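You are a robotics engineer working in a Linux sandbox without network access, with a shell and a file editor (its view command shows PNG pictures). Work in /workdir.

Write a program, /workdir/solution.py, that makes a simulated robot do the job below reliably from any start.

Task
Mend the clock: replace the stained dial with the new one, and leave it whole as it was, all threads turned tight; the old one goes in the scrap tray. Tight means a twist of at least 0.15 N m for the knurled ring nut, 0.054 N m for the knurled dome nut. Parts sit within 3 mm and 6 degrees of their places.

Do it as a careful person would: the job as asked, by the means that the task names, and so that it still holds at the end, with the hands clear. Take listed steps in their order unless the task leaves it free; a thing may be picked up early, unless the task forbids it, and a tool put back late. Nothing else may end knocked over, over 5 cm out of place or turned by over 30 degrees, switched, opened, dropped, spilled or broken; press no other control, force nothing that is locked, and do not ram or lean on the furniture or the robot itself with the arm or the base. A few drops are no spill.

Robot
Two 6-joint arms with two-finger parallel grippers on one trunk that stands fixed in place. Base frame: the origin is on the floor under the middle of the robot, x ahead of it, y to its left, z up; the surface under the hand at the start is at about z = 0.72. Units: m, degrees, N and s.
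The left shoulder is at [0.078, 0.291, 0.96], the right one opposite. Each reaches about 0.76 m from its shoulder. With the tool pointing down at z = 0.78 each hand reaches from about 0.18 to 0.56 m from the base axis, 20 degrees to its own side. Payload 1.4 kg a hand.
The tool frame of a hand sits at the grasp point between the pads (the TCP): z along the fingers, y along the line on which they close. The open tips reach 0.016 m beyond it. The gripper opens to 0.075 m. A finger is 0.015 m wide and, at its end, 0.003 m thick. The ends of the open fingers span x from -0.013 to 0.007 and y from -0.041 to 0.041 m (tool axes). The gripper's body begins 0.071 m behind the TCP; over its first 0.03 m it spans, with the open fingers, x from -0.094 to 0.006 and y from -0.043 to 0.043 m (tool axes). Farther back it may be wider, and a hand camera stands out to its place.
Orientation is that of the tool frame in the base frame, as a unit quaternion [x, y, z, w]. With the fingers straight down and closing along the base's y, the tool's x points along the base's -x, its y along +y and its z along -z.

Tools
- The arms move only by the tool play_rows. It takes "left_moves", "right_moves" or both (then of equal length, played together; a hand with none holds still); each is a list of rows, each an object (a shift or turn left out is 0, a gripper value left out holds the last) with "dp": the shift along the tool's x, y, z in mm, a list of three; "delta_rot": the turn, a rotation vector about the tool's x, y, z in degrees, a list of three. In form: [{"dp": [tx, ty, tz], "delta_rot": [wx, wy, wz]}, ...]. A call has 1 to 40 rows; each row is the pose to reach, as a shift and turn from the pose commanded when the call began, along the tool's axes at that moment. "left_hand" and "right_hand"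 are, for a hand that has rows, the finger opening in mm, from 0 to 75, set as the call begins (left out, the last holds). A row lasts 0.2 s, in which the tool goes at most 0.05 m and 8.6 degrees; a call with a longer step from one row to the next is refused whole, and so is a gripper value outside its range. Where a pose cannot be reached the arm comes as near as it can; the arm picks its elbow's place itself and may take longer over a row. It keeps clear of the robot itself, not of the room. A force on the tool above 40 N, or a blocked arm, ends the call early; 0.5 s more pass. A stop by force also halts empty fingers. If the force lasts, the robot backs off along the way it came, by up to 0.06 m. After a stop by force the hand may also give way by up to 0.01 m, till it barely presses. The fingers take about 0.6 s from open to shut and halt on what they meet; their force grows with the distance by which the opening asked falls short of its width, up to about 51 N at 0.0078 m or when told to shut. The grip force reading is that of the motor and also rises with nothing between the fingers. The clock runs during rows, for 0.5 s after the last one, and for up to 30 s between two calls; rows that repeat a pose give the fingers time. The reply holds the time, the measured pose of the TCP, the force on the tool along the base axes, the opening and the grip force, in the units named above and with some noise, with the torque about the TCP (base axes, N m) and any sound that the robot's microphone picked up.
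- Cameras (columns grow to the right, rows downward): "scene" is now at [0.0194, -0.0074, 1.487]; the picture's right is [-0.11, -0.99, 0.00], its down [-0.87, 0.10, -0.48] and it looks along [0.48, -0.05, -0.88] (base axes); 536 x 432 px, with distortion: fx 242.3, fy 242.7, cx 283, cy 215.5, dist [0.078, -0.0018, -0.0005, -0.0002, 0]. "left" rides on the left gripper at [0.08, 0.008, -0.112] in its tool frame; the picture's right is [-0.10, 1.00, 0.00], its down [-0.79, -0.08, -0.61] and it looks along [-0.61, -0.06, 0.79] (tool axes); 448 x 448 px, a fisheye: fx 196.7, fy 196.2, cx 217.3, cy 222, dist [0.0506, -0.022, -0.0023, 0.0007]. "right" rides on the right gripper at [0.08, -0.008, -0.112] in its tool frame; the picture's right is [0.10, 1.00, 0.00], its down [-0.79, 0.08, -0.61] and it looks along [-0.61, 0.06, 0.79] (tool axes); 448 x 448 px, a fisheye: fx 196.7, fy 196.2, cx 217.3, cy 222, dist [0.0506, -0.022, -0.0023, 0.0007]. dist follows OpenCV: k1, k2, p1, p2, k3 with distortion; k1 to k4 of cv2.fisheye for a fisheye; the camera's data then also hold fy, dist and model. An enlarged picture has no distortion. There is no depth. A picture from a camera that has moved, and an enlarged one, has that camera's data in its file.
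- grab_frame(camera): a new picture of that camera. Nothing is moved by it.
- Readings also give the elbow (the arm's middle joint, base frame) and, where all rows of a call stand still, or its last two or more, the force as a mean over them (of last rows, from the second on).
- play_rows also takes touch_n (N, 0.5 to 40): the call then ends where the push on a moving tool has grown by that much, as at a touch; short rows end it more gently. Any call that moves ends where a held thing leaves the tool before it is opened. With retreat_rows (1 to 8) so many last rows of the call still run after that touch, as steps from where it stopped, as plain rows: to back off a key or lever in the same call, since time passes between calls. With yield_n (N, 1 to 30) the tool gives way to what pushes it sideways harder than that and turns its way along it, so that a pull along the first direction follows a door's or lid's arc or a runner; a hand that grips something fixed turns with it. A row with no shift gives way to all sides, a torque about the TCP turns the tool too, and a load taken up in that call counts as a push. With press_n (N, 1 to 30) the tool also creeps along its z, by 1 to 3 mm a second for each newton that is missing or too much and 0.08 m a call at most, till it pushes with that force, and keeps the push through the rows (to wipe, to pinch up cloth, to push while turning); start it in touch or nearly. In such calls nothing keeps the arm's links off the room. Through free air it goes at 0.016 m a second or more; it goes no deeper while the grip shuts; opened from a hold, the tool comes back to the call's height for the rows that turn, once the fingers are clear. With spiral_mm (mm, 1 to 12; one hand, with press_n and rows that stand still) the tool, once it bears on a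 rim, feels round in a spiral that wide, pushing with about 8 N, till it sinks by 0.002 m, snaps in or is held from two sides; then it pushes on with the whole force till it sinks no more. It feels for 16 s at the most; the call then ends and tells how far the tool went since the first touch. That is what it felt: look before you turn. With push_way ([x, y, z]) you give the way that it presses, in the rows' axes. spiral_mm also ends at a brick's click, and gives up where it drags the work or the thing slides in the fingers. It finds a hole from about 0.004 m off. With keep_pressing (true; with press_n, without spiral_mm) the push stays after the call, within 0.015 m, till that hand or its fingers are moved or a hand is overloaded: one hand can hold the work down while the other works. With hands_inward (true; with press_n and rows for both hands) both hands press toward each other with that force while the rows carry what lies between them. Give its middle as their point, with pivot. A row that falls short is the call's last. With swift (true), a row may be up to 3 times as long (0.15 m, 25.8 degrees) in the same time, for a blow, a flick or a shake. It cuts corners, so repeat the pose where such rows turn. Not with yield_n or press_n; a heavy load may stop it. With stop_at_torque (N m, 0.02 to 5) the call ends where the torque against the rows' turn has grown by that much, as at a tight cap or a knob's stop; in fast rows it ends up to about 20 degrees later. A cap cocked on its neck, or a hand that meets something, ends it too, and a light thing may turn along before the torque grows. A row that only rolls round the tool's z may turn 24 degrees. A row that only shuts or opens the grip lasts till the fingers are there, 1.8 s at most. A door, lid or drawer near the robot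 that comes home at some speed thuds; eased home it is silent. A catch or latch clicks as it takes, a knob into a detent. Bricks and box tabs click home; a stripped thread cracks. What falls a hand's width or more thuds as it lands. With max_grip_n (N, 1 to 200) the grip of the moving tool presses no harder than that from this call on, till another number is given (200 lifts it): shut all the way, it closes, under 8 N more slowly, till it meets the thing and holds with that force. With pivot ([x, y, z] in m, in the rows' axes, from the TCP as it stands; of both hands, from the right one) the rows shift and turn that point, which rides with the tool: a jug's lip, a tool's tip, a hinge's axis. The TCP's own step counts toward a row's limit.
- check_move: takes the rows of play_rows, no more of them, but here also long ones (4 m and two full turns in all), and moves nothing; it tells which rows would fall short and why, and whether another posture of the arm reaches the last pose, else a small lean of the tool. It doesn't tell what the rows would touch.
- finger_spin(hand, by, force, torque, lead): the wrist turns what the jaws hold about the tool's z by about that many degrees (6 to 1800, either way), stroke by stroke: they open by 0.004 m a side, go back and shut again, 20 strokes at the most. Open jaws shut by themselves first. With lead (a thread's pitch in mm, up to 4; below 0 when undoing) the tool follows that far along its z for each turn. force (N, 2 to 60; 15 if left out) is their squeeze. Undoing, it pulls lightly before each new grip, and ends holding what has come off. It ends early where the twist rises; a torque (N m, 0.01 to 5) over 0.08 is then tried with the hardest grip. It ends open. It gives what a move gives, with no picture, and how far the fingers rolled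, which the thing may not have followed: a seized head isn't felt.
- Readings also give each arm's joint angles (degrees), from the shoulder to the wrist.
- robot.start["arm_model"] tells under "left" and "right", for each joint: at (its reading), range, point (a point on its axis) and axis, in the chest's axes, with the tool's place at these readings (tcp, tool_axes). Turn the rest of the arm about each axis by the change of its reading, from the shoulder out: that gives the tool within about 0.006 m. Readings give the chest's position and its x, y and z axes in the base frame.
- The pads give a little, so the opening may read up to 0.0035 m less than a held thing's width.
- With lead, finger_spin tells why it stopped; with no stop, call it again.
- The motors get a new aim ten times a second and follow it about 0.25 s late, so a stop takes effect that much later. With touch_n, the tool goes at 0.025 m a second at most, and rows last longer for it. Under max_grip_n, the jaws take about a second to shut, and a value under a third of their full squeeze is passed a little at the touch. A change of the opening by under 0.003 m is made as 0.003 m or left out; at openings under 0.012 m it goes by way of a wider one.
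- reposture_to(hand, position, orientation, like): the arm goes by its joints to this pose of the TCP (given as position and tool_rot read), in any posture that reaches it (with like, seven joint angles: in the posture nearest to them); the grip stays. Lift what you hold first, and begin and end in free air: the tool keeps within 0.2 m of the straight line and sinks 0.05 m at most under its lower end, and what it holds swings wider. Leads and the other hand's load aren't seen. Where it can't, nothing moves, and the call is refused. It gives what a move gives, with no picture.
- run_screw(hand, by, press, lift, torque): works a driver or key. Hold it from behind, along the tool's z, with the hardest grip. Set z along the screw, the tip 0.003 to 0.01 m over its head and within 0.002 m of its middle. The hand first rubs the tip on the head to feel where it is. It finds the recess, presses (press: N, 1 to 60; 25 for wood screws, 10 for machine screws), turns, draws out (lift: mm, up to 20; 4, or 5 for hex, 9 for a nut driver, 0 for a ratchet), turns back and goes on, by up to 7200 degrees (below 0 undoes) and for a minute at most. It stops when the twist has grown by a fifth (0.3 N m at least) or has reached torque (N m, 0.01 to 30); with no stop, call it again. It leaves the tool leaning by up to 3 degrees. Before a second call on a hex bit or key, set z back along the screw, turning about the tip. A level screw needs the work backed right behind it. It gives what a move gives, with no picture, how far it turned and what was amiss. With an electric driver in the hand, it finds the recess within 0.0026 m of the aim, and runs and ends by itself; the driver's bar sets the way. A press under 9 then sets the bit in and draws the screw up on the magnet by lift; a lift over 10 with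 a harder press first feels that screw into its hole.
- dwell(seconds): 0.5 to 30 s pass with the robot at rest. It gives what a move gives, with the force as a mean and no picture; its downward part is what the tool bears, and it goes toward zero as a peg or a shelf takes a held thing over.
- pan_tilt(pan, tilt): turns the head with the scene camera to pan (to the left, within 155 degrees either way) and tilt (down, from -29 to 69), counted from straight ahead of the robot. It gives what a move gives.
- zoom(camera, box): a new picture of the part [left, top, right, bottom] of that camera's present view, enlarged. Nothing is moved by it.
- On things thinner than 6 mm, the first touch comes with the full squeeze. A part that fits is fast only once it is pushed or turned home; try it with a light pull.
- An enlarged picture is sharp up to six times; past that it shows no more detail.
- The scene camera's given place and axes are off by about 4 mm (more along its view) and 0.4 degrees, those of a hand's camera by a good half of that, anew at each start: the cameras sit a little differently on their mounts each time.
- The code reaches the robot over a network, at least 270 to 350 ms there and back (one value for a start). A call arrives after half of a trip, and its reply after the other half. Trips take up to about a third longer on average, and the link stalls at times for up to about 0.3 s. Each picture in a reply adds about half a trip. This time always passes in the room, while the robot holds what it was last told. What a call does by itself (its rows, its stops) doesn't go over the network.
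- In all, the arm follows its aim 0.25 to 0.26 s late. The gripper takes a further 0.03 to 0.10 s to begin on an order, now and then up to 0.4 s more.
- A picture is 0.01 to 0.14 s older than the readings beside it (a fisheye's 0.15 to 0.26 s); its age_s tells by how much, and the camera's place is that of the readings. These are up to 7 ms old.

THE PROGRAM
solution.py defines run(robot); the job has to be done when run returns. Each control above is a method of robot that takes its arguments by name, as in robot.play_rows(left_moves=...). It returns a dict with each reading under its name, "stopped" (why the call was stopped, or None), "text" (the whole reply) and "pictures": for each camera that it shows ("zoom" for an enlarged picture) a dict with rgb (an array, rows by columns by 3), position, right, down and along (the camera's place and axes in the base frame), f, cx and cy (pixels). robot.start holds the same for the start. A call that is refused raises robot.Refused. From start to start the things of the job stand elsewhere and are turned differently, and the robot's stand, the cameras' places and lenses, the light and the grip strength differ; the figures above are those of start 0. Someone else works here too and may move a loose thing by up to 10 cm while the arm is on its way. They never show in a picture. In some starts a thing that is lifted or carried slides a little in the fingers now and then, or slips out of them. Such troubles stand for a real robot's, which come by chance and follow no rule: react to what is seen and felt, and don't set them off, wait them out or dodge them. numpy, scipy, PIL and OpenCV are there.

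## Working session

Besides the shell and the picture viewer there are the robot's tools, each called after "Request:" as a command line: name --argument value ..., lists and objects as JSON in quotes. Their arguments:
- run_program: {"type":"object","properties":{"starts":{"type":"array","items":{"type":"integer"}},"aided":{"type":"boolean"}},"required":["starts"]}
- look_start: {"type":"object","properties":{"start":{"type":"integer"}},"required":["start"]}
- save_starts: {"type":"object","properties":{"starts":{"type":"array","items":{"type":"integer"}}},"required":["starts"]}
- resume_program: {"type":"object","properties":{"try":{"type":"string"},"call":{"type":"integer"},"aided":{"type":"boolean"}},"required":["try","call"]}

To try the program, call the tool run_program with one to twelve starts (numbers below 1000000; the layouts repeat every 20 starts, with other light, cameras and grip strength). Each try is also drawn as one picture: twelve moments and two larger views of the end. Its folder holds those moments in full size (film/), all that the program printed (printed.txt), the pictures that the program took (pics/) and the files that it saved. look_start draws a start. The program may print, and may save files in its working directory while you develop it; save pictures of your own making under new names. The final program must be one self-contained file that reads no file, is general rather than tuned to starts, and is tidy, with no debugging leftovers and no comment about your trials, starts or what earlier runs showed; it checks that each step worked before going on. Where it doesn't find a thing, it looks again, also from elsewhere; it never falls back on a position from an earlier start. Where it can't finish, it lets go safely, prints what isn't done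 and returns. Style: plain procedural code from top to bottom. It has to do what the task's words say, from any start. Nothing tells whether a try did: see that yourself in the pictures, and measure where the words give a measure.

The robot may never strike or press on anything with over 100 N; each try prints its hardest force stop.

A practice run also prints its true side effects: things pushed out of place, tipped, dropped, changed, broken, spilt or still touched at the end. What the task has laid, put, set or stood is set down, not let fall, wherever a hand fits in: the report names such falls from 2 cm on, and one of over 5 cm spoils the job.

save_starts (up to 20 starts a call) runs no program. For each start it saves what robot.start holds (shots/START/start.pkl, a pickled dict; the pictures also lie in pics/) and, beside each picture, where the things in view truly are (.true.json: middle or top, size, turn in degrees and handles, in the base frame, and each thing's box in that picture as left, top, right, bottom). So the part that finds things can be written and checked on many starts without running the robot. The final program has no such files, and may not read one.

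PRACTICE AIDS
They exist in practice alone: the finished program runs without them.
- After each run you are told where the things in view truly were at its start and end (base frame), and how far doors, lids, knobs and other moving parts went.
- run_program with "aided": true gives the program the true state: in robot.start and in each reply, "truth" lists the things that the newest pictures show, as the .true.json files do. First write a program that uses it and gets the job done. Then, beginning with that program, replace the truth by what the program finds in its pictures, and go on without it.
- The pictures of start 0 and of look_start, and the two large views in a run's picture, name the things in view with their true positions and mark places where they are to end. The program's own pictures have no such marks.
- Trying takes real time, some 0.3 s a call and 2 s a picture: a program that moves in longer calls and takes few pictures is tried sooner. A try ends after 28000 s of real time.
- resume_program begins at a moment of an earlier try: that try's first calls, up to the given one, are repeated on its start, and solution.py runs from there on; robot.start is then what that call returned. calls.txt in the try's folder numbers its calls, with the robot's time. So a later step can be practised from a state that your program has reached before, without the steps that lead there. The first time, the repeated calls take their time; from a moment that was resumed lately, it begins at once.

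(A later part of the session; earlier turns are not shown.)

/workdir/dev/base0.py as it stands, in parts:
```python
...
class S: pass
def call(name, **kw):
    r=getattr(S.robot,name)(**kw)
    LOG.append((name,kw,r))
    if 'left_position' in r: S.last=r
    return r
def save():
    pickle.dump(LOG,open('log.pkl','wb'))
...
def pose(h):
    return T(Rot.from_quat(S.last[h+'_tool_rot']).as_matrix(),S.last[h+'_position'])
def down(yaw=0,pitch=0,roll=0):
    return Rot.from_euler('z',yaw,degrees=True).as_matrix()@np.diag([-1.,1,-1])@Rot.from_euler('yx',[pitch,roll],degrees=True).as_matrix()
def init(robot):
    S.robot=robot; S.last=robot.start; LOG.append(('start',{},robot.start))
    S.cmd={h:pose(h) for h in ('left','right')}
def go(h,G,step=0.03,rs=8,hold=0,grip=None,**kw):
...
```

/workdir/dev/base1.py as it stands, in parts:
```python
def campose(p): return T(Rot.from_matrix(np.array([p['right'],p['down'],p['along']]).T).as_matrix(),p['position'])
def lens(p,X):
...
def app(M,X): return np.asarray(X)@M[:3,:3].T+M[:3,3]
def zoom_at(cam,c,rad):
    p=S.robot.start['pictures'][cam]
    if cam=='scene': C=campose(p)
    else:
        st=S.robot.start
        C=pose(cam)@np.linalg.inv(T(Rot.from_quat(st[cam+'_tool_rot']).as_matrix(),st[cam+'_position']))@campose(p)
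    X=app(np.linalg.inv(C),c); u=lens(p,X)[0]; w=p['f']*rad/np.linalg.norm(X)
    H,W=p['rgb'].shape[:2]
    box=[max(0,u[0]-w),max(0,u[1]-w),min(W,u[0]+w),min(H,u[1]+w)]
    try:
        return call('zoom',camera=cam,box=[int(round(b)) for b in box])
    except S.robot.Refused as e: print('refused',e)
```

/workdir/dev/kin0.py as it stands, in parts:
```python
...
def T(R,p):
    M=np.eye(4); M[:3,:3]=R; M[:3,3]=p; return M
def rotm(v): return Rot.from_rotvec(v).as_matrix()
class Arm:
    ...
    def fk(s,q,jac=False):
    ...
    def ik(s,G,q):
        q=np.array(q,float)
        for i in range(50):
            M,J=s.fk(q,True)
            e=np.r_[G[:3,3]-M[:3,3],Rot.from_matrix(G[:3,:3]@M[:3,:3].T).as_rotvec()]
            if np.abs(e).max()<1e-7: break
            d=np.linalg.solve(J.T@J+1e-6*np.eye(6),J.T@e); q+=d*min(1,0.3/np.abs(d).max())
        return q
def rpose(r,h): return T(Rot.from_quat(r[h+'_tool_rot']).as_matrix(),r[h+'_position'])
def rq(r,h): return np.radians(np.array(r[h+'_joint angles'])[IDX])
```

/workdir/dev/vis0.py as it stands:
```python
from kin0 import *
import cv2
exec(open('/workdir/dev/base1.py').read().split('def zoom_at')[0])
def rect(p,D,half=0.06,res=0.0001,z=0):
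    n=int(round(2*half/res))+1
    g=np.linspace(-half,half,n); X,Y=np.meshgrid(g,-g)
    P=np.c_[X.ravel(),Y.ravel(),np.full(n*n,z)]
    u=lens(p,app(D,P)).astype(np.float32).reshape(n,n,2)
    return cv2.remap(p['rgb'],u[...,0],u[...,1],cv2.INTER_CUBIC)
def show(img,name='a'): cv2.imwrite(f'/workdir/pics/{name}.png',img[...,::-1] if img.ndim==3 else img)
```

View /workdir/pics/a.png

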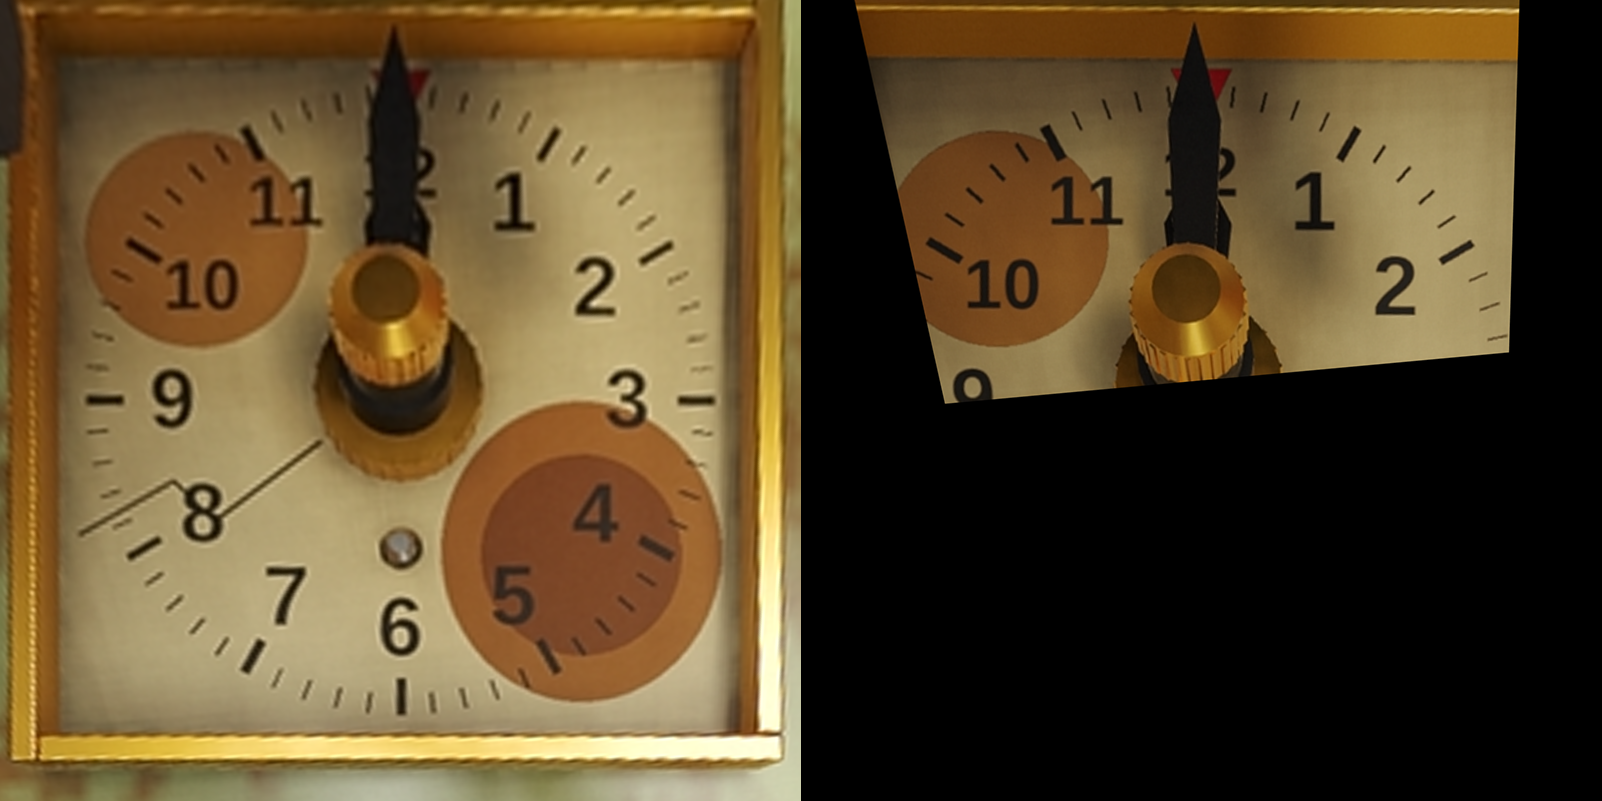

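```bash
cd /workdir/dev; cat > vis1.py <<'EOF'
from vis0 import *
from scipy.optimize import least_squares
inv=np.linalg.inv
def twist(x): return T(rotm(x[:3]),x[3:6])
def sample(p,D,P,img=None):
    X=app(D,P.reshape(-1,3)); X[:,2]=np.maximum(X[:,2],1e-3)
    u=lens(p,X).astype(np.float32).reshape(P.shape[:-1]+(2,))
    return cv2.remap(p['rgb'] if img is None else img,u[...,0],u[...,1],cv2.INTER_CUBIC,borderMode=cv2.BORDER_REPLICATE)
def grid(half,res,z=0):
    n=int(round(half/res)); g=np.arange(-n,n+1)*res; X,Y=np.meshgrid(g,-g)
    return np.dstack([X,Y,np.full_like(X,z)])
def ink(g,k):
    g=g.astype(np.float32)
    c=cv2.morphologyEx(g,cv2.MORPH_CLOSE,cv2.getStructuringElement(cv2.MORPH_ELLIPSE,(k,k)))
    return (c-g)/(c+20)
def face(res):
    s=0.1; n=500; im=np.zeros((2*n+1,2*n+1),np.uint8)
    for k in range(60):
        a=np.radians(6*k); d=np.array([np.sin(a),-np.cos(a)])
        t=np.array([d[1],-d[0]]); r0,w=(41.8,.75) if k%5==0 else (44,.25)
        cv2.fillConvexPoly(im,np.round(n+np.array([d*r0+t*w,d*47+t*w,d*47-t*w,d*r0-t*w])/s).astype(np.int32),255)
        if k%5==0:
            txt=str(k//5 or 12); (w,h),_=cv2.getTextSize(txt,0,3.3,1)
            for i,ch in enumerate(txt):
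                o=n+d*34.1/s+[(i-(len(txt)-1)/2)*60-33,36]
                cv2.putText(im,ch,(int(o[0]),int(o[1])),0,3.3,255,13)
    cv2.circle(im,(n,n+220),32,160,-1)
    m=2*int(round(0.05/res))+1
    return cv2.resize(im,(m,m),interpolation=cv2.INTER_AREA).astype(np.float32)/255
FACE=face(0.0005)
def coarse(p,D,span=0.03,yaws=range(-9,10,3),scales=(0.94,0.97,1,1.03,1.06),blur=1.6):
    res=0.0005
    g=cv2.GaussianBlur(p['rgb'][...,0],(0,0),max(0.3,0.4*res*p['f']/D[2,3]))
    v=cv2.GaussianBlur(ink(sample(p,D,grid(0.05+span,res),g),9),(0,0),blur)
    F=cv2.GaussianBlur(FACE,(0,0),blur); best=(-1,)
    yy,xx=np.mgrid[-100:101,-100:101]; rr=np.hypot(xx,yy)*res
    for s in scales:
        m=((rr>0.017*s)&(rr<0.0485*s)).astype(np.float32)
        m2=np.sqrt(np.maximum(cv2.matchTemplate(v*v,m,cv2.TM_CCORR)-cv2.matchTemplate(v,m,cv2.TM_CCORR)**2/m.sum(),0)+0.5)
        for y in yaws:
            t=cv2.warpAffine(F,cv2.getRotationMatrix2D((100,100),y,s),(201,201))
            t=(t-(t*m).sum()/m.sum())*m; t/=np.linalg.norm(t)
            _,sc,_,loc=cv2.minMaxLoc(cv2.matchTemplate(v,t,cv2.TM_CCORR)/m2)
            if sc>best[0]: best=(sc,y,s,loc)
    sc,y,s,loc=best; n=int(round(span/res))
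    D=D@T(rotm([0,0,np.radians(y)]),[(loc[0]-n)*res,-(loc[1]-n)*res,0])
    D[:3,3]/=s
    return D,sc
NT=30; DR=0.00015; R0=0.0445
def strip_template(sig):
    u=np.arange(-2*NT-15,2*NT+16)*np.radians(6)/NT*R0; r=R0+np.arange(-26,27)*DR
    from scipy.special import erf
    box=lambda x,a,b:0.5*(erf((x-a)/sig/1.414)-erf((x-b)/sig/1.414))
    t=np.outer(box(r,.0418,.047),box(u,-.00075,.00075))
    for k in (-2,-1,1,2): t+=np.outer(box(r,.044,.047),box(u-k*np.radians(6)*R0,-.00025,.00025))
    return t.astype(np.float32)
def peak(S):
    _,v,_,(x,y)=cv2.minMaxLoc(S)
    if not(0<x<S.shape[1]-1 and 0<y<S.shape[0]-1): return 0,0,0
    f=lambda a,b,c:0.5*(a-c)/(a-2*b+c-1e-9)
    return v,x+f(*S[y,x-1:x+2])-(S.shape[1]-1)/2,y+f(*S[y-1:y+2,x])-(S.shape[0]-1)/2
def fine(p,D,dbg=False,prior=0.0):
    px=np.linalg.norm(D[:3,3])/p['f']
    tp=strip_template(max(0.00025,0.8*px))
    th=np.arange(-4*NT,64*NT+1)*np.radians(6)/NT; r=R0+np.arange(-46,47)*DR
    P=np.dstack([np.outer(r,np.sin(th)),np.outer(r,np.cos(th)),np.zeros((len(r),len(th)))])
    g=p['rgb'][...,0].astype(np.float32); D00=D.copy()
    for stage,(wx,wy) in enumerate([(20,18),(14,10),(7,6),(5,5)]):
        v=ink(cv2.GaussianBlur(sample(p,D,P,g),(0,0),1.0),21)
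        A=[];B=[];W=[]
        for k in (range(5,60,5) if stage<2 else range(1,60)):
            t=tp if stage<2 else tp[:,62:89] if k%5==0 else tp[:,92:119]
            c=(k+4)*NT; hw=t.shape[1]//2
            win=v[46-26-wy:46+27+wy,c-hw-wx:c+hw+wx+1]
            sc,dx,dy=peak(cv2.matchTemplate(win,t,cv2.TM_CCOEFF_NORMED))
            if sc<(0.5 if stage<2 else 0.72): continue
            a=np.radians(6*k); a2=a+dx*np.radians(6)/NT; r2=R0+dy*DR
            A.append([R0*np.sin(a),R0*np.cos(a),0]); B.append([r2*np.sin(a2),r2*np.cos(a2),0]); W.append(1.0 if k%5==0 else 0.6)
        if len(A)<4: return None,0,9
        A=np.array(A); W=np.array(W)[:,None]; U=lens(p,app(D,B))
        def res(x):
            E=D@twist(x)
            return np.r_[((lens(p,app(E,A))-U)*W).ravel(),Rot.from_matrix(D00[:3,:3].T@E[:3,:3]).as_rotvec()*(3+prior)]
        s=least_squares(res,np.zeros(6),loss='cauchy',f_scale=[1.5,.7,.3,.3][stage],x_scale=[1,1,1,.05,.05,.05])
        D=D@twist(s.x); e=np.linalg.norm(s.fun[:-3].reshape(-1,2),axis=1)
        if dbg: print(stage,len(A),np.median(e),np.degrees(s.x[:3]),s.x[3:]*1000)
    return D,int((e<0.6).sum()),float(np.median(e))
def handeye(st,h): return inv(rpose(st,h))@campose(st['pictures'][h])
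EOF
cat > a2.py <<'EOF'
from vis1 import *
import time
L=pickle.load(open('../runs/005_start2/log.pkl','rb')); st=L[0][2]
Wd=T(rotm([0,0,np.radians(-95)]),[.433,-.104,.753]); Wn=T(rotm([0,0,np.radians(98)]),[.442,.132,.723])
print(handeye(st,'right'),handeye(st,'left'))
for i,(n,k,r) in enumerate(L):
    if 'left_position' in r: last=r
    if n=='zoom' and (i>48 and k['camera']!='left' or i in(3,9)):
        h=k['camera']; p=r['pictures']['zoom']; W=Wn if i<10 else Wd
        C=campose(st['pictures']['scene']) if h=='scene' else rpose(last,h)@handeye(st,h)
        t0=time.time()
        D,sc=coarse(p,inv(C)@W); D,nn,e=fine(p,D)
        if D is None: print(i,'fail',sc); continue
        Ct=W@inv(D)
        if h=='scene': print(i,sc,nn,e,(Ct[:3,3]-C[:3,3])*1000,Rot.from_matrix(Ct[:3,:3]@C[:3,:3].T).as_rotvec(degrees=True)); continue
        Tt=Ct@inv(handeye(st,h)); Tr=rpose(last,h)
        print(i,h,'sc %.2f n %d e %.2f'%(sc,nn,e),'q',np.degrees(rq(last,h)),'dpos',((Tt[:3,3]-Tr[:3,3])*1000).round(2),'drot',Rot.from_matrix(Tt[:3,:3]@Tr[:3,:3].T).as_rotvec(degrees=True).round(2),'%.2f'%(time.time()-t0))
EOF
python3 a2.py
```

```text
[[ 0.097 -0.787 -0.609  0.08 ]
 [ 0.995  0.077  0.06  -0.009]
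 [-0.    -0.612  0.791 -0.111]
 [ 0.     0.     0.     1.   ]] [[-0.098 -0.787 -0.609  0.081]
 [ 0.995 -0.077 -0.06   0.009]
 [ 0.001 -0.612  0.791 -0.111]
 [ 0.     0.     0.     1.   ]]
3 left sc 0.78 n 40 e 0.10 q [21.3 46.6 81.3 34.1 96.6 20.4] dpos [-2.47 -7.78  5.87] drot [ 1.04 -3.   -2.63] 0.35
9 left sc 0.87 n 59 e 0.11 q [20.4 58.1 64.4 56.7 90.2 20.4] dpos [-1.35 -6.67  1.67] drot [ 0.27 -3.27 -3.14] 0.37
53 right sc 0.82 n 58 e 0.11 q [27.4 43.9 67.1 68.2 89.5 27.3] dpos [ 5.31 -4.27 -5.87] drot [-1.74  1.76 -1.02] 0.39
55 right sc 0.83 n 56 e 0.08 q [27.6 47.5 73.9 57.7 89.5 27.4] dpos [ 4.73 -4.98 -5.74] drot [-1.92  1.81 -1.04] 0.28
57 right sc 0.82 n 58 e 0.09 q [27.5 47.2 72.2 62.  89.5 27.4] dpos [ 4.97 -4.36 -6.96] drot [-1.79  1.77 -0.91] 0.29
59 right sc 0.77 n 56 e 0.10 q [30.2 48.8 71.9 58.6 89.9  0.6] dpos [ 3.9  -4.42 -5.29] drot [-1.85  1.92 -0.99] 0.33
61 right sc 0.74 n 55 e 0.10 q [ 32.7  48.8  74.1  57.7  89.9 -26.5] dpos [ 2.01 -4.82 -6.01] drot [-1.92  1.83 -1.07] 0.27
63 right sc 0.78 n 54 e 0.09 q [30.4 48.9 72.3 58.2 90.  -0.4] dpos [ 2.5  -2.21 -5.5 ] drot [-1.83  1.84 -0.68] 0.34
65 right sc 0.83 n 53 e 0.10 q [27.7 48.9 74.1 57.4 90.  26.8] dpos [ 3.4  -3.03 -6.02] drot [-1.97  1.95 -0.65] 0.33
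67 right sc 0.80 n 56 e 0.12 q [25.4 45.6 80.7 54.7 90.  54.6] dpos [ 4.15 -4.53 -7.08] drot [-2.02  1.93 -0.68] 0.35
69 right sc 0.83 n 51 e 0.10 q [24.4 41.3 88.5 51.1 90.  83.6] dpos [ 3.65 -6.42 -7.86] drot [-1.96  2.01 -0.58] 0.29
71 right sc 0.84 n 56 e 0.11 q [27.1 47.5 75.2 56.9 89.9 27.8] dpos [ 5.44 -4.77 -5.87] drot [-1.94  1.79 -1.04] 0.27
73 right sc 0.82 n 51 e 0.11 q [25.5 64.3 47.9 80.7 84.  24.7] dpos [ 4.05 -2.07 -4.89] drot [-2.02  1.58 -0.63] 0.25
75 right sc 0.79 n 56 e 0.11 q [29.8 37.3 94.4 36.3 96.8 28.8] dpos [ 4.78 -5.75 -7.81] drot [-1.88  2.02 -1.11] 0.26
77 right sc 0.75 n 49 e 0.10 q [35.2 57.8 55.7 65.5 90.2 34.9] dpos [ 6.44 -6.38 -6.8 ] drot [-2.31  1.49 -1.02] 0.25
79 right sc 0.72 n 50 e 0.11 q [17.9 42.4 86.2 52.4 90.3 18.1] dpos [ 2.76 -1.25 -5.72] drot [-1.55  2.03 -0.67] 0.26
81 right sc 0.81 n 56 e 0.11 q [23.9 64.4 43.  72.2 90.2 23.8] dpos [ 4.61 -5.07 -5.96] drot [-1.39  1.77 -0.93] 0.28
83 right sc 0.77 n 51 e 0.12 q [31.3 35.9 92.9 52.2 90.2 31.2] dpos [ 5.26 -5.75 -6.46] drot [-2.21  1.67 -1.04] 0.27
85 right sc 0.85 n 54 e 0.10 q [27.7 47.3 76.1 56.  90.2 27.8] dpos [ 4.66 -3.07 -5.9 ] drot [-1.87  1.66 -0.74] 0.26
92 0.5607895255088806 23 0.11816689966667272 [ 1.071 -5.021  2.634] [-0.176  0.232 -0.13 ]
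```

```bash
cd /workdir/dev; cat > e3.py <<'EOF'
def rep(h,G):
    r=call('reposture_to',hand=h,position=list(map(float,G[:3,3])),orientation=list(map(float,Rot.from_matrix(G[:3,:3]).as_quat())))
    S.cmd[h]=G.copy(); print(r['text'][-300:], pose(h)[:3,3])
def run(robot):
    init(robot)
    go('left',T(down(0),[0.28,0.35,0.95]))
    A=Arm(robot.start,'right')
    q=A.ik(T(down(0),[0.42,-0.09,0.83]),rq(robot.start,'right'))
    go('right',A.fk(q),hold=2)
    import io,contextlib
    with contextlib.redirect_stdout(io.StringIO()):
      for j,(st,n) in enumerate([(0.08,12),(0.15,16),(0.15,16),(0.12,14),(0.1,10),(0.15,10)]):
        for k in list(range(1,n+1))+list(range(n-1,-n-1,-1))+list(range(-n+1,1)):
            d=np.zeros(6); d[j]=np.radians(st*k)
            go('right',A.fk(q+d))
    P=np.array([0.3,-0.03,1.1]); v=P-[0.02,0,1.487]; v/=np.linalg.norm(v)
    z=np.array([0,1.,0]); z-=v*(z@v); z/=np.linalg.norm(z)
    for y in (v,np.cross(v,z),-np.cross(v,z)):
        try:
            rep('right',T(np.array([np.cross(y,z),y,z]).T,P))
        except robot.Refused as e:
            print(e); continue
        go('right',S.cmd['right'],grip=20,hold=4)
        zoom_at('scene',P-z*0.02,0.065)
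    save()
EOF
cat base0.py base1.py kin0.py e3.py > ../solution.py
```

```text
(no output)
```

Request:
run_program --starts '[2]'

```text
start 2: the program ran to its end; ended at 338 s after 319 calls; force stops 0; side effects: none; picture: runs/006_start2/film.png
truly, at the start (base frame, m): new dial middle [0.442, 0.132, 0.727], turned 98.0 degrees; knurled ring nut middle [0.42, -0.09, 0.757], turned -90.0 degrees; hour hand middle [0.432, -0.09, 0.765], turned -90.0 degrees; minute hand middle [0.439, -0.09, 0.774], turned -90.0 degrees; knurled dome nut middle [0.42, -0.09, 0.784], turned -90.0 degrees; stained dial middle [0.42, -0.09, 0.757], turned -90.0 degrees; scrap tray top [0.49, -0.35, 0.724], turned -90.0 degrees; onyx clock case middle [0.414, -0.09, 0.752], turned -90.0 degrees; scrap tray middle [0.49, -0.35, 0.734], turned -90.0 degrees; rose attar vial middle [0.41, 0.395, 0.75], turned -78.0 degrees; leaflet middle [0.691, 0.013, 0.853], turned -85.0 degrees; round gem middle [0.42, -0.56, 0.726], turned -90.0 degrees; khus attar vial middle [0.36, 0.475, 0.75], turned -55.0 degrees
truly, at the end (base frame, m): new dial middle [0.442, 0.132, 0.727], turned 98.0 degrees; knurled ring nut middle [0.42, -0.09, 0.757], turned -90.0 degrees; hour hand middle [0.432, -0.09, 0.765], turned -90.0 degrees; minute hand middle [0.439, -0.09, 0.774], turned -90.0 degrees; knurled dome nut middle [0.42, -0.09, 0.784], turned -90.0 degrees; stained dial middle [0.42, -0.09, 0.757], turned -90.0 degrees; scrap tray top [0.49, -0.35, 0.724], turned -90.0 degrees; rose attar vial middle [0.41, 0.395, 0.75], turned -78.0 degrees; khus attar vial middle [0.36, 0.475, 0.75], turned -55.0 degrees; jasmine attar vial middle [0.49, 0.475, 0.75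], turned -110.0 degrees; onyx clock case middle [0.414, -0.09, 0.752], turned -90.0 degrees; attar gift stand middle [0.44, 0.655, 0.732], turned -90.0 degrees
left t 2.5 cmd [280. 350. 950.] err [ 2.8  0.8 -3.2] rot [0.11 0.11 0.23] F [1.1, -0.1, 0.0] gap 0.075 None
right t 5.3 cmd [420. -90. 830.] err [-1.3 -0.4  4.1] rot [ 0.46 -0.34  0.23] F [-2.4, -2.4, 0.2] gap 0.075 None
it found no way there; nothing moved
it found no way there; nothing moved
-0.02]
right_finger_gap: 0.075
right_grip_force: 0.0
right_joint angles: [27.4, -23.3, 0.0, 138.1, -17.6, 29.8, -41.2]
right_elbow: [-0.0151, -0.3389, 1.2031]
chest position: [-0.0002, -0.0001, 0.96]
chest axes: [[1.0, -0.0001, 0.0], [0.0001, 1.0, 0.0], [0.0, 0.0, 1.0]]
head pan, tilt: [-10.5, 59.5] [ 0.302 -0.029  1.099]
right t 337.7 cmd [ 300.  -30. 1100.] err [ 1.4  1.2 -1.3] rot [-0.29  0.47 -0.27] F [1.5, 1.0, -0.2] gap 0.0196 None
```

```bash
cd /workdir/dev; python3 -c "import matplotlib; print(matplotlib.__version__)"; cat > a3.py <<'EOF'
from vis1 import *
L=pickle.load(open('../runs/006_start2/log.pkl','rb'))
st=L[0][2]; h='right'; A=Arm(st,h); cmd=rpose(st,h)
def qest(A,r,h):
    q=rq(r,h); M,J=A.fk(q,True); G=rpose(r,h)
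    e=np.r_[G[:3,3]-M[:3,3],Rot.from_matrix(G[:3,:3]@M[:3,:3].T).as_rotvec()]
    w=np.r_[[1/0.00005]*3,[1/np.radians(.05)]*3]; 
    B=np.vstack([J*w[:,None],np.eye(6)/np.radians(.03)])
    return q+np.linalg.lstsq(B,np.r_[e*w,np.zeros(6)],rcond=None)[0]
Q=[];QC=[];TAU=[]
for n,kw,r in L[1:]:
    if n=='reposture_to': break
    if n=='play_rows' and h+'_moves' in kw:
        row=kw[h+'_moves'][-1]
        cmd=cmd@T(rotm(np.radians(row['delta_rot'])),np.array(row['dp'])/1000)
        q=qest(A,r,h); Q.append(q); QC.append(A.ik(cmd,q)); TAU.append(A.fk(q,True)[1].T@np.r_[r[h+'_force'],r[h+'_torque']])
Q=np.degrees(Q);QC=np.degrees(QC);TAU=np.array(TAU)
for j in range(6): print(j,np.polyfit(np.radians(Q[:,j]-QC[:,j]),TAU[:,j],1), np.corrcoef(Q[:,j]-QC[:,j],TAU[:,j])[0,1])
im=np.full((900,1500,3),255,np.uint8)
for j in range(6):
    y0=75+150*j; s=[60,28,28,40,60,45][j]
    for arr,col in((QC,(0,0,255)),(Q,(255,0,0))):
        pts=np.c_[np.arange(len(Q))*4.7+5,y0-(arr[:,j]-QC[0,j])*s].astype(np.int32)
        cv2.polylines(im,[pts],False,col,1,cv2.LINE_AA)
show(im)
i=1
for j,n in enumerate([12,16,16,14,10,10]):
    print(j,(Q-QC)[i:i+4*n,j].round(2)); i+=4*n
z=[r['pictures']['zoom']['rgb'] for n,k,r in L if n=='zoom']; show(cv2.resize((255*(z[0]/255.)**0.6).astype(np.uint8),None,fx=2,fy=2),'b')
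EOF
python3 a3.py
```

```text
0 [23.342 -0.01 ] 0.22708312824746574
1 [-3.201  0.125] -0.07376064312915943
2 [36.421  0.234] 0.31428593731458204
3 [10.1    0.247] 0.08270061167134261
4 [2.992 0.022] 0.08468507380269169
5 [ 3.279 -0.027] 0.15813540980738677
0 [-0.13 -0.08 -0.16 -0.25 -0.25 -0.34 -0.25 -0.19 -0.27 -0.18 -0.19 -0.21 -0.13 -0.07  0.    0.08  0.16  0.11  0.27  0.24  0.27  0.27  0.34  0.44  0.48  0.35  0.37  0.28  0.34  0.28  0.3   0.25  0.32
  0.29  0.34  0.43  0.35  0.35  0.27  0.19  0.16  0.08  0.11  0.03 -0.14 -0.08 -0.14 -0.22]
1 [-0.5  -0.65 -0.76 -0.89 -1.02 -0.83 -0.94 -1.06 -1.01 -1.11 -1.27 -0.76 -0.78 -0.92 -1.11 -0.96 -0.83 -0.6  -0.51 -0.35 -0.22 -0.06  0.12  0.19  0.4   0.55  0.67  0.76  0.91  1.07  1.21  1.2   1.29
  1.43  0.99  1.15  1.27  1.2   1.3   0.86  1.02  1.15  1.3   1.31  1.44  1.58  1.01  1.14  0.99  0.83  0.7   0.52  0.42  0.24  0.09 -0.05 -0.15 -0.33 -0.47 -0.59 -0.74 -0.79 -0.91 -0.86]
2 [ 0.24  0.11 -0.03 -0.21 -0.35 -0.27 -0.21 -0.18  0.02 -0.14 -0.28 -0.23 -0.27  0.23  0.06 -0.09  0.07  0.27  0.39  0.58  0.36  0.19  0.28  0.4   0.07 -0.01  0.15  0.24  0.14  0.29 -0.18 -0.1   0.06
  0.21 -0.02  0.11  0.16  0.22  0.26 -0.28 -0.13  0.    0.17  0.29 -0.21 -0.11  0.07  0.21  0.06 -0.09 -0.03 -0.16 -0.32 -0.48 -0.36 -0.11 -0.17  0.19 -0.03  0.06 -0.11 -0.   -0.18 -0.33]
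3 [-0.15 -0.27 -0.33 -0.24 -0.46 -0.39 -0.27 -0.08 -0.13  0.16 -0.06  0.11 -0.02 -0.04  0.08  0.25  0.53  0.56  0.57  0.7   0.89  0.59  0.48  0.64  0.51  0.34  0.43  0.55  0.67 -0.22 -0.13 -0.01  0.2
  0.28 -0.3  -0.21 -0.03  0.07 -0.21 -0.03  0.11  0.22  0.09 -0.09 -0.37 -0.48 -0.49 -0.61 -0.73 -0.74 -0.87 -0.48 -0.39 -0.54 -0.65 -0.33]
4 [-0.1  -0.19 -0.32 -0.21 -0.31 -0.42 -0.4  -0.49 -0.62 -0.41 -0.3  -0.21 -0.11 -0.01  0.09  0.09  0.19  0.2   0.3   0.4   0.5   0.2   0.29  0.38  0.51  0.21  0.37  0.47  0.29  0.31  0.21  0.11  0.1
  0.   -0.12 -0.18 -0.32 -0.22 -0.31 -0.41]
5 [-0.2  -0.35 -0.19 -0.34 -0.48 -0.47 -0.43 -0.58 -0.73 -0.46 -0.31 -0.26 -0.09  0.06  0.09  0.25  0.31  0.46  0.61  0.22  0.29  0.44  0.59  0.21  0.37  0.52  0.19  0.36  0.51  0.65  0.51  0.34  0.19
  0.04 -0.11 -0.26 -0.4  -0.25 -0.49 -0.55]Traceback (most recent call last):
  File "<string>", line 1, in <module>
    import matplotlib; print(matplotlib.__version__)
    ^^^^^^^^^^^^^^^^^
ModuleNotFoundError: No module named 'matplotlib'
```

View /workdir/pics/a.png

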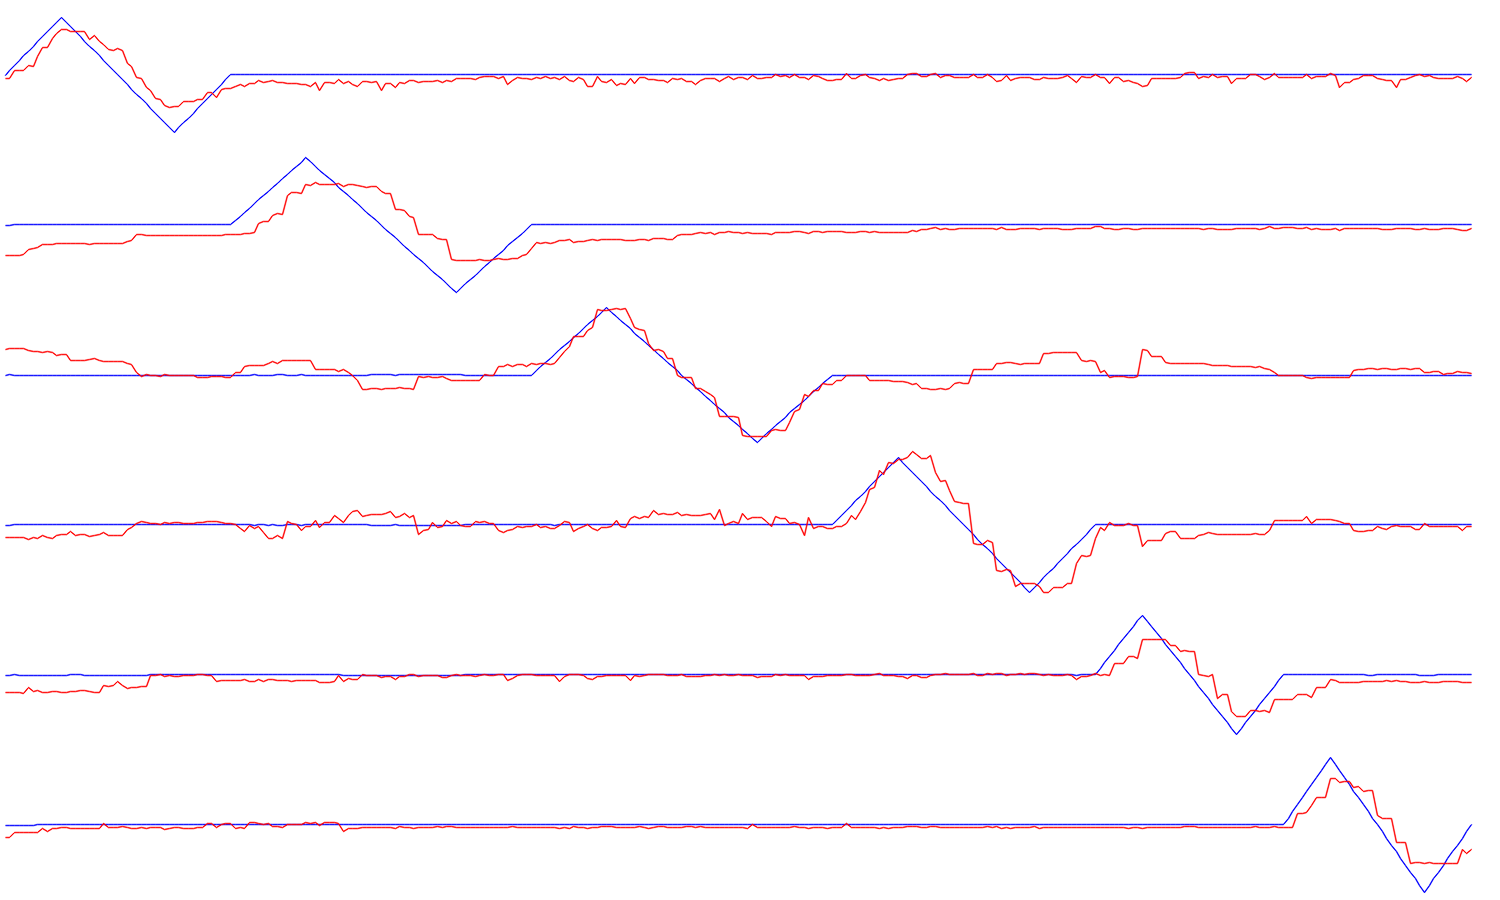

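View /workdir/pics/b.png

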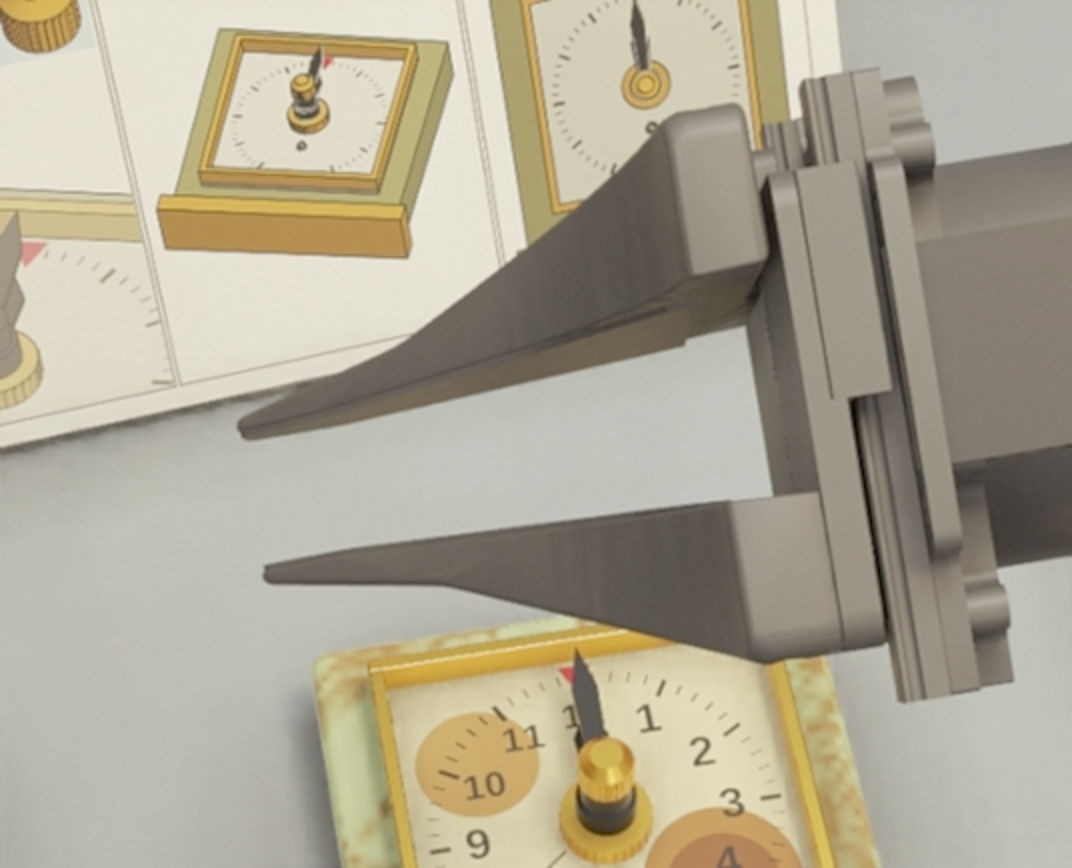

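```bash
cd /workdir/dev; cat > e4.py <<'EOF'
def jpath(h,A,qs,**kw):
    rows=[]
    for q in qs:
        D=np.linalg.inv(S.cmd[h])@A.fk(q)
        rows.append({'dp':list(map(float,D[:3,3]*1000)),'delta_rot':list(map(float,Rot.from_matrix(D[:3,:3]).as_rotvec(degrees=True)))})
    kw[h+'_moves']=rows
    r=call('play_rows',**kw); S.cmd[h]=A.fk(qs[-1]); return r
def run(robot):
    init(robot); h='right'
    go('left',T(down(0),[0.28,0.35,0.95]))
    A=Arm(robot.start,'right')
    G=T(down(0),[0.42,-0.09,0.83])
    q=A.ik(G,rq(robot.start,'right'))
    go('right',G,hold=2)
    rng=np.random.default_rng(0)
    band=np.radians([.35,1.2,.9,.7,.45,.55])
    def decay(n,a0,a1,rep,b=band):
        return [q+b*a*(-1)**i for i,a in enumerate(np.linspace(a0,a1,n)) for _ in range(rep)]+[q]
    modes={'none':[q]*10,
      'all10':decay(10,2,.5,1),'all20':decay(20,2,.5,1),'all16x2':decay(16,1.6,.5,2),
      'j6':decay(16,5,5,1,band*[0,0,0,0,0,1]),'j5':decay(16,3,.5,1,band*[0,0,0,0,1,0]),'j4':decay(16,3,.5,1,band*[0,0,0,1,0,0]),'j1':decay(16,3,.5,1,band*[1,0,0,0,0,0]),
      'tiny':decay(30,.2,.2,1),'wrist':decay(20,3,.5,1,band*[1,0,0,1,1,1])}
    for name,qs in modes.items():
        E=[]
        for k in range(6):
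            d=rng.normal(size=3); d*=0.02/np.linalg.norm(d)
            jpath(h,A,[A.ik(T(down(0),G[:3,3]+d),q)]*2)
            jpath(h,A,[q]+qs)
            E.append((pose(h)[:3,3]-G[:3,3])*1000)
        print(name,'mean',np.mean(E,0),'sd',np.std(E,0))
    for name,n in (('fast',1),('mid',4),('slow',15)):
        E=[]
        for k in range(6):
            d=rng.normal(size=3)*0.002+[0,0,0.03]
            jpath(h,A,[A.ik(T(down(0),G[:3,3]+d),q)]*2)
            jpath(h,A,[A.ik(T(down(0),G[:3,3]+[0,0,0.03*(1-(i+1)/n)]),q) for i in range(n)])
            E.append((pose(h)[:3,3]-G[:3,3])*1000)
        print(name,'mean',np.mean(E,0),'sd',np.std(E,0))
    P=np.array([0.3,-0.03,1.1]); v=P-[0.02,0,1.487]; v/=np.linalg.norm(v)
    z=np.array([0,1.,0]); z-=v*(z@v); z/=np.linalg.norm(z); y=-np.cross(v,z)
    G=T(np.array([np.cross(y,z),y,z]).T,P)
    call('reposture_to',hand=h,position=list(map(float,G[:3,3])),orientation=list(map(float,Rot.from_matrix(G[:3,:3]).as_quat()))); S.cmd[h]=G
    go(h,G@T(rotm([0,0,np.pi/2]),[0,0,0]),grip=0,hold=3)
    zoom_at('scene',P-z*0.02,0.065)
    save()
EOF
cat base0.py base1.py kin0.py e4.py > ../solution.py
```

```text
(no output)
```

Request:
run_program --starts '[2]'

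```text
start 2: the program crashed; ended at 33 s after 16 calls; force stops 0; side effects: none; picture: runs/007_start2/film.png
truly, at the start (base frame, m): new dial middle [0.442, 0.132, 0.727], turned 98.0 degrees; knurled ring nut middle [0.42, -0.09, 0.757], turned -90.0 degrees; hour hand middle [0.432, -0.09, 0.765], turned -90.0 degrees; minute hand middle [0.439, -0.09, 0.774], turned -90.0 degrees; knurled dome nut middle [0.42, -0.09, 0.784], turned -90.0 degrees; stained dial middle [0.42, -0.09, 0.757], turned -90.0 degrees; scrap tray top [0.49, -0.35, 0.724], turned -90.0 degrees; onyx clock case middle [0.414, -0.09, 0.752], turned -90.0 degrees; scrap tray middle [0.49, -0.35, 0.734], turned -90.0 degrees; rose attar vial middle [0.41, 0.395, 0.75], turned -78.0 degrees; leaflet middle [0.691, 0.013, 0.853], turned -85.0 degrees; round gem middle [0.42, -0.56, 0.726], turned -90.0 degrees; khus attar vial middle [0.36, 0.475, 0.75], turned -55.0 degrees
truly, at the end (base frame, m): new dial middle [0.442, 0.132, 0.727], turned 98.0 degrees; knurled ring nut middle [0.42, -0.09, 0.757], turned -90.0 degrees; hour hand middle [0.432, -0.09, 0.765], turned -90.0 degrees; minute hand middle [0.439, -0.09, 0.774], turned -90.0 degrees; knurled dome nut middle [0.42, -0.09, 0.784], turned -90.0 degrees; stained dial middle [0.42, -0.09, 0.757], turned -90.0 degrees; scrap tray top [0.49, -0.35, 0.724], turned -90.0 degrees; onyx clock case middle [0.414, -0.09, 0.752], turned -90.0 degrees; rose attar vial middle [0.41, 0.395, 0.75], turned -78.0 degrees; khus attar vial middle [0.36, 0.475, 0.75], turned -55.0 degrees; leaflet middle [0.691, 0.013, 0.853], turned -85.0 degrees; scrap tray middle [0.49, -0.35, 0.734], turned -90.0 degrees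; jasmine attar vial middle [0.49, 0.475, 0.75], turned -110.0 degrees; attar gift stand middle [0.44, 0.655, 0.732], turned -90.0 degrees
left t 2.5 cmd [280. 350. 950.] err [ 3.6  0.7 -2.5] rot [ 0.11 -0.11  0.23] F [1.9, 0.0, 0.5] gap 0.075 None
right t 5.4 cmd [420. -90. 830.] err [-1.2 -0.1  4. ] rot [ 0.46 -0.34  0.23] F [-3.8, -1.8, -0.5] gap 0.075 None
none mean [-0.433  0.433  2.8  ] sd [1.232 1.92  5.181]
Traceback (most recent call last):
  File "solution.py", line 118, in run
    jpath(h,A,[q]+qs)
    ~~~~~^^^^^^^^^^^^
  File "solution.py", line 97, in jpath
    r=call('play_rows',**kw); S.cmd[h]=A.fk(qs[-1]); return r
  File "solution.py", line 6, in call
    r=getattr(S.robot,name)(**kw)
Refused: row 3 steps farther than a row can; nothing moved
```

```bash
cd /workdir/dev; sed -i 's/\[.35,1.2,.9,.7,.45,.55\]/[.35,1.2,-.9,-.7,.45,.55]/' e4.py; cat base0.py base1.py kin0.py e4.py > ../solution.py
```

```text
(no output)
```

Request:
run_program --starts '[2]'

```text
start 2: the program ran to its end; ended at 446 s after 161 calls; force stops 0; side effects: none; picture: runs/008_start2/film.png
truly, at the start (base frame, m): new dial middle [0.442, 0.132, 0.727], turned 98.0 degrees; knurled ring nut middle [0.42, -0.09, 0.757], turned -90.0 degrees; hour hand middle [0.432, -0.09, 0.765], turned -90.0 degrees; minute hand middle [0.439, -0.09, 0.774], turned -90.0 degrees; knurled dome nut middle [0.42, -0.09, 0.784], turned -90.0 degrees; stained dial middle [0.42, -0.09, 0.757], turned -90.0 degrees; scrap tray top [0.49, -0.35, 0.724], turned -90.0 degrees; onyx clock case middle [0.414, -0.09, 0.752], turned -90.0 degrees; scrap tray middle [0.49, -0.35, 0.734], turned -90.0 degrees; rose attar vial middle [0.41, 0.395, 0.75], turned -78.0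 degrees; leaflet middle [0.691, 0.013, 0.853], turned -85.0 degrees; round gem middle [0.42, -0.56, 0.726], turned -90.0 degrees; khus attar vial middle [0.36, 0.475, 0.75], turned -55.0 degrees
truly, at the end (base frame, m): new dial middle [0.442, 0.132, 0.727], turned 98.0 degrees; knurled ring nut middle [0.42, -0.09, 0.757], turned -90.0 degrees; hour hand middle [0.432, -0.09, 0.765], turned -90.0 degrees; minute hand middle [0.439, -0.09, 0.774], turned -90.0 degrees; knurled dome nut middle [0.42, -0.09, 0.784], turned -90.0 degrees; stained dial middle [0.42, -0.09, 0.757], turned -90.0 degrees; scrap tray top [0.49, -0.35, 0.724], turned -90.0 degrees; rose attar vial middle [0.41, 0.395, 0.75], turned -78.0 degrees; khus attar vial middle [0.36, 0.475, 0.75], turned -55.0 degrees; jasmine attar vial middle [0.49, 0.475, 0.75], turned -110.0 degrees; onyx clock case middle [0.414, -0.09, 0.752], turned -90.0 degrees; attar gift stand middle [0.44, 0.655, 0.732], turned -90.0 degrees
left t 2.5 cmd [280. 350. 950.] err [ 2.8  0.8 -3.2] rot [0.11 0.11 0.23] F [1.1, -0.1, 0.0] gap 0.075 None
right t 5.3 cmd [420. -90. 830.] err [-1.6 -0.2  3.6] rot [ 0.46 -0.23  0.23] F [-3.3, -2.7, 0.1] gap 0.075 None
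none mean [-0.767  0.25   2.4  ] sd [1.409 2.034 5.022]
all10 mean [-0.867  0.05  -1.6  ] sd [0.579 0.67  0.586]
all20 mean [-1.2   -0.617 -1.1  ] sd [1.018 0.581 0.816]
all16x2 mean [-1.667 -0.767 -2.15 ] sd [1.089 0.814 1.377]
j6 mean [-0.483 -0.583 -0.1  ] sd [0.981 0.895 2.434]
j5 mean [-1.017 -0.1    0.567] sd [1.172 0.794 3.083]
j4 mean [-1.233 -0.017 -1.433] sd [1.719 1.082 2.96 ]
j1 mean [-1.333 -0.233 -1.867] sd [1.22  0.528 3.373]
tiny mean [-0.617  0.017 -0.45 ] sd [1.139 1.34  3.442]
wrist mean [-2.1   -0.7   -3.467] sd [1.462 0.271 2.94 ]
fast mean [1.85  0.067 8.2  ] sd [1.721 1.336 2.241]
mid mean [2.533 0.683 6.6  ] sd [1.42  0.647 1.453]
slow mean [1.333 1.5   5.833] sd [0.394 0.361 1.303]
right t 445.1 cmd [ 300.  -30. 1100.] err [-2.3 -0.6 -1.3] rot [-0.22 -0.39 -0.09] F [-2.1, -0.6, -1.2] gap 0.0 None
```

```bash
cd /workdir/dev; python3 - <<'EOF'
from vis1 import *
L=pickle.load(open('../runs/008_start2/log.pkl','rb'))
p=L[-1][2]['pictures']['zoom']; r=L[-2][2]
D=inv(campose(p))@rpose(r,'right')
g=np.arange(-0.06,0.03,0.0001); X,Z=np.meshgrid(g,np.arange(-0.07,0.03,0.0001))
im=sample(p,D,np.dstack([X,0*X,Z])); im=(255*(im/255.)**0.6).astype(np.uint8)
for x in range(0,900,100): cv2.line(im,(x,0),(x,1000),(0,255,0),1)
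for z in range(0,1000,100): cv2.line(im,(0,z),(900,z),(0,255,0),1)
cv2.circle(im,(600,700),5,(255,0,0),2)
show(im)
EOF
```

```text
(no output)
```

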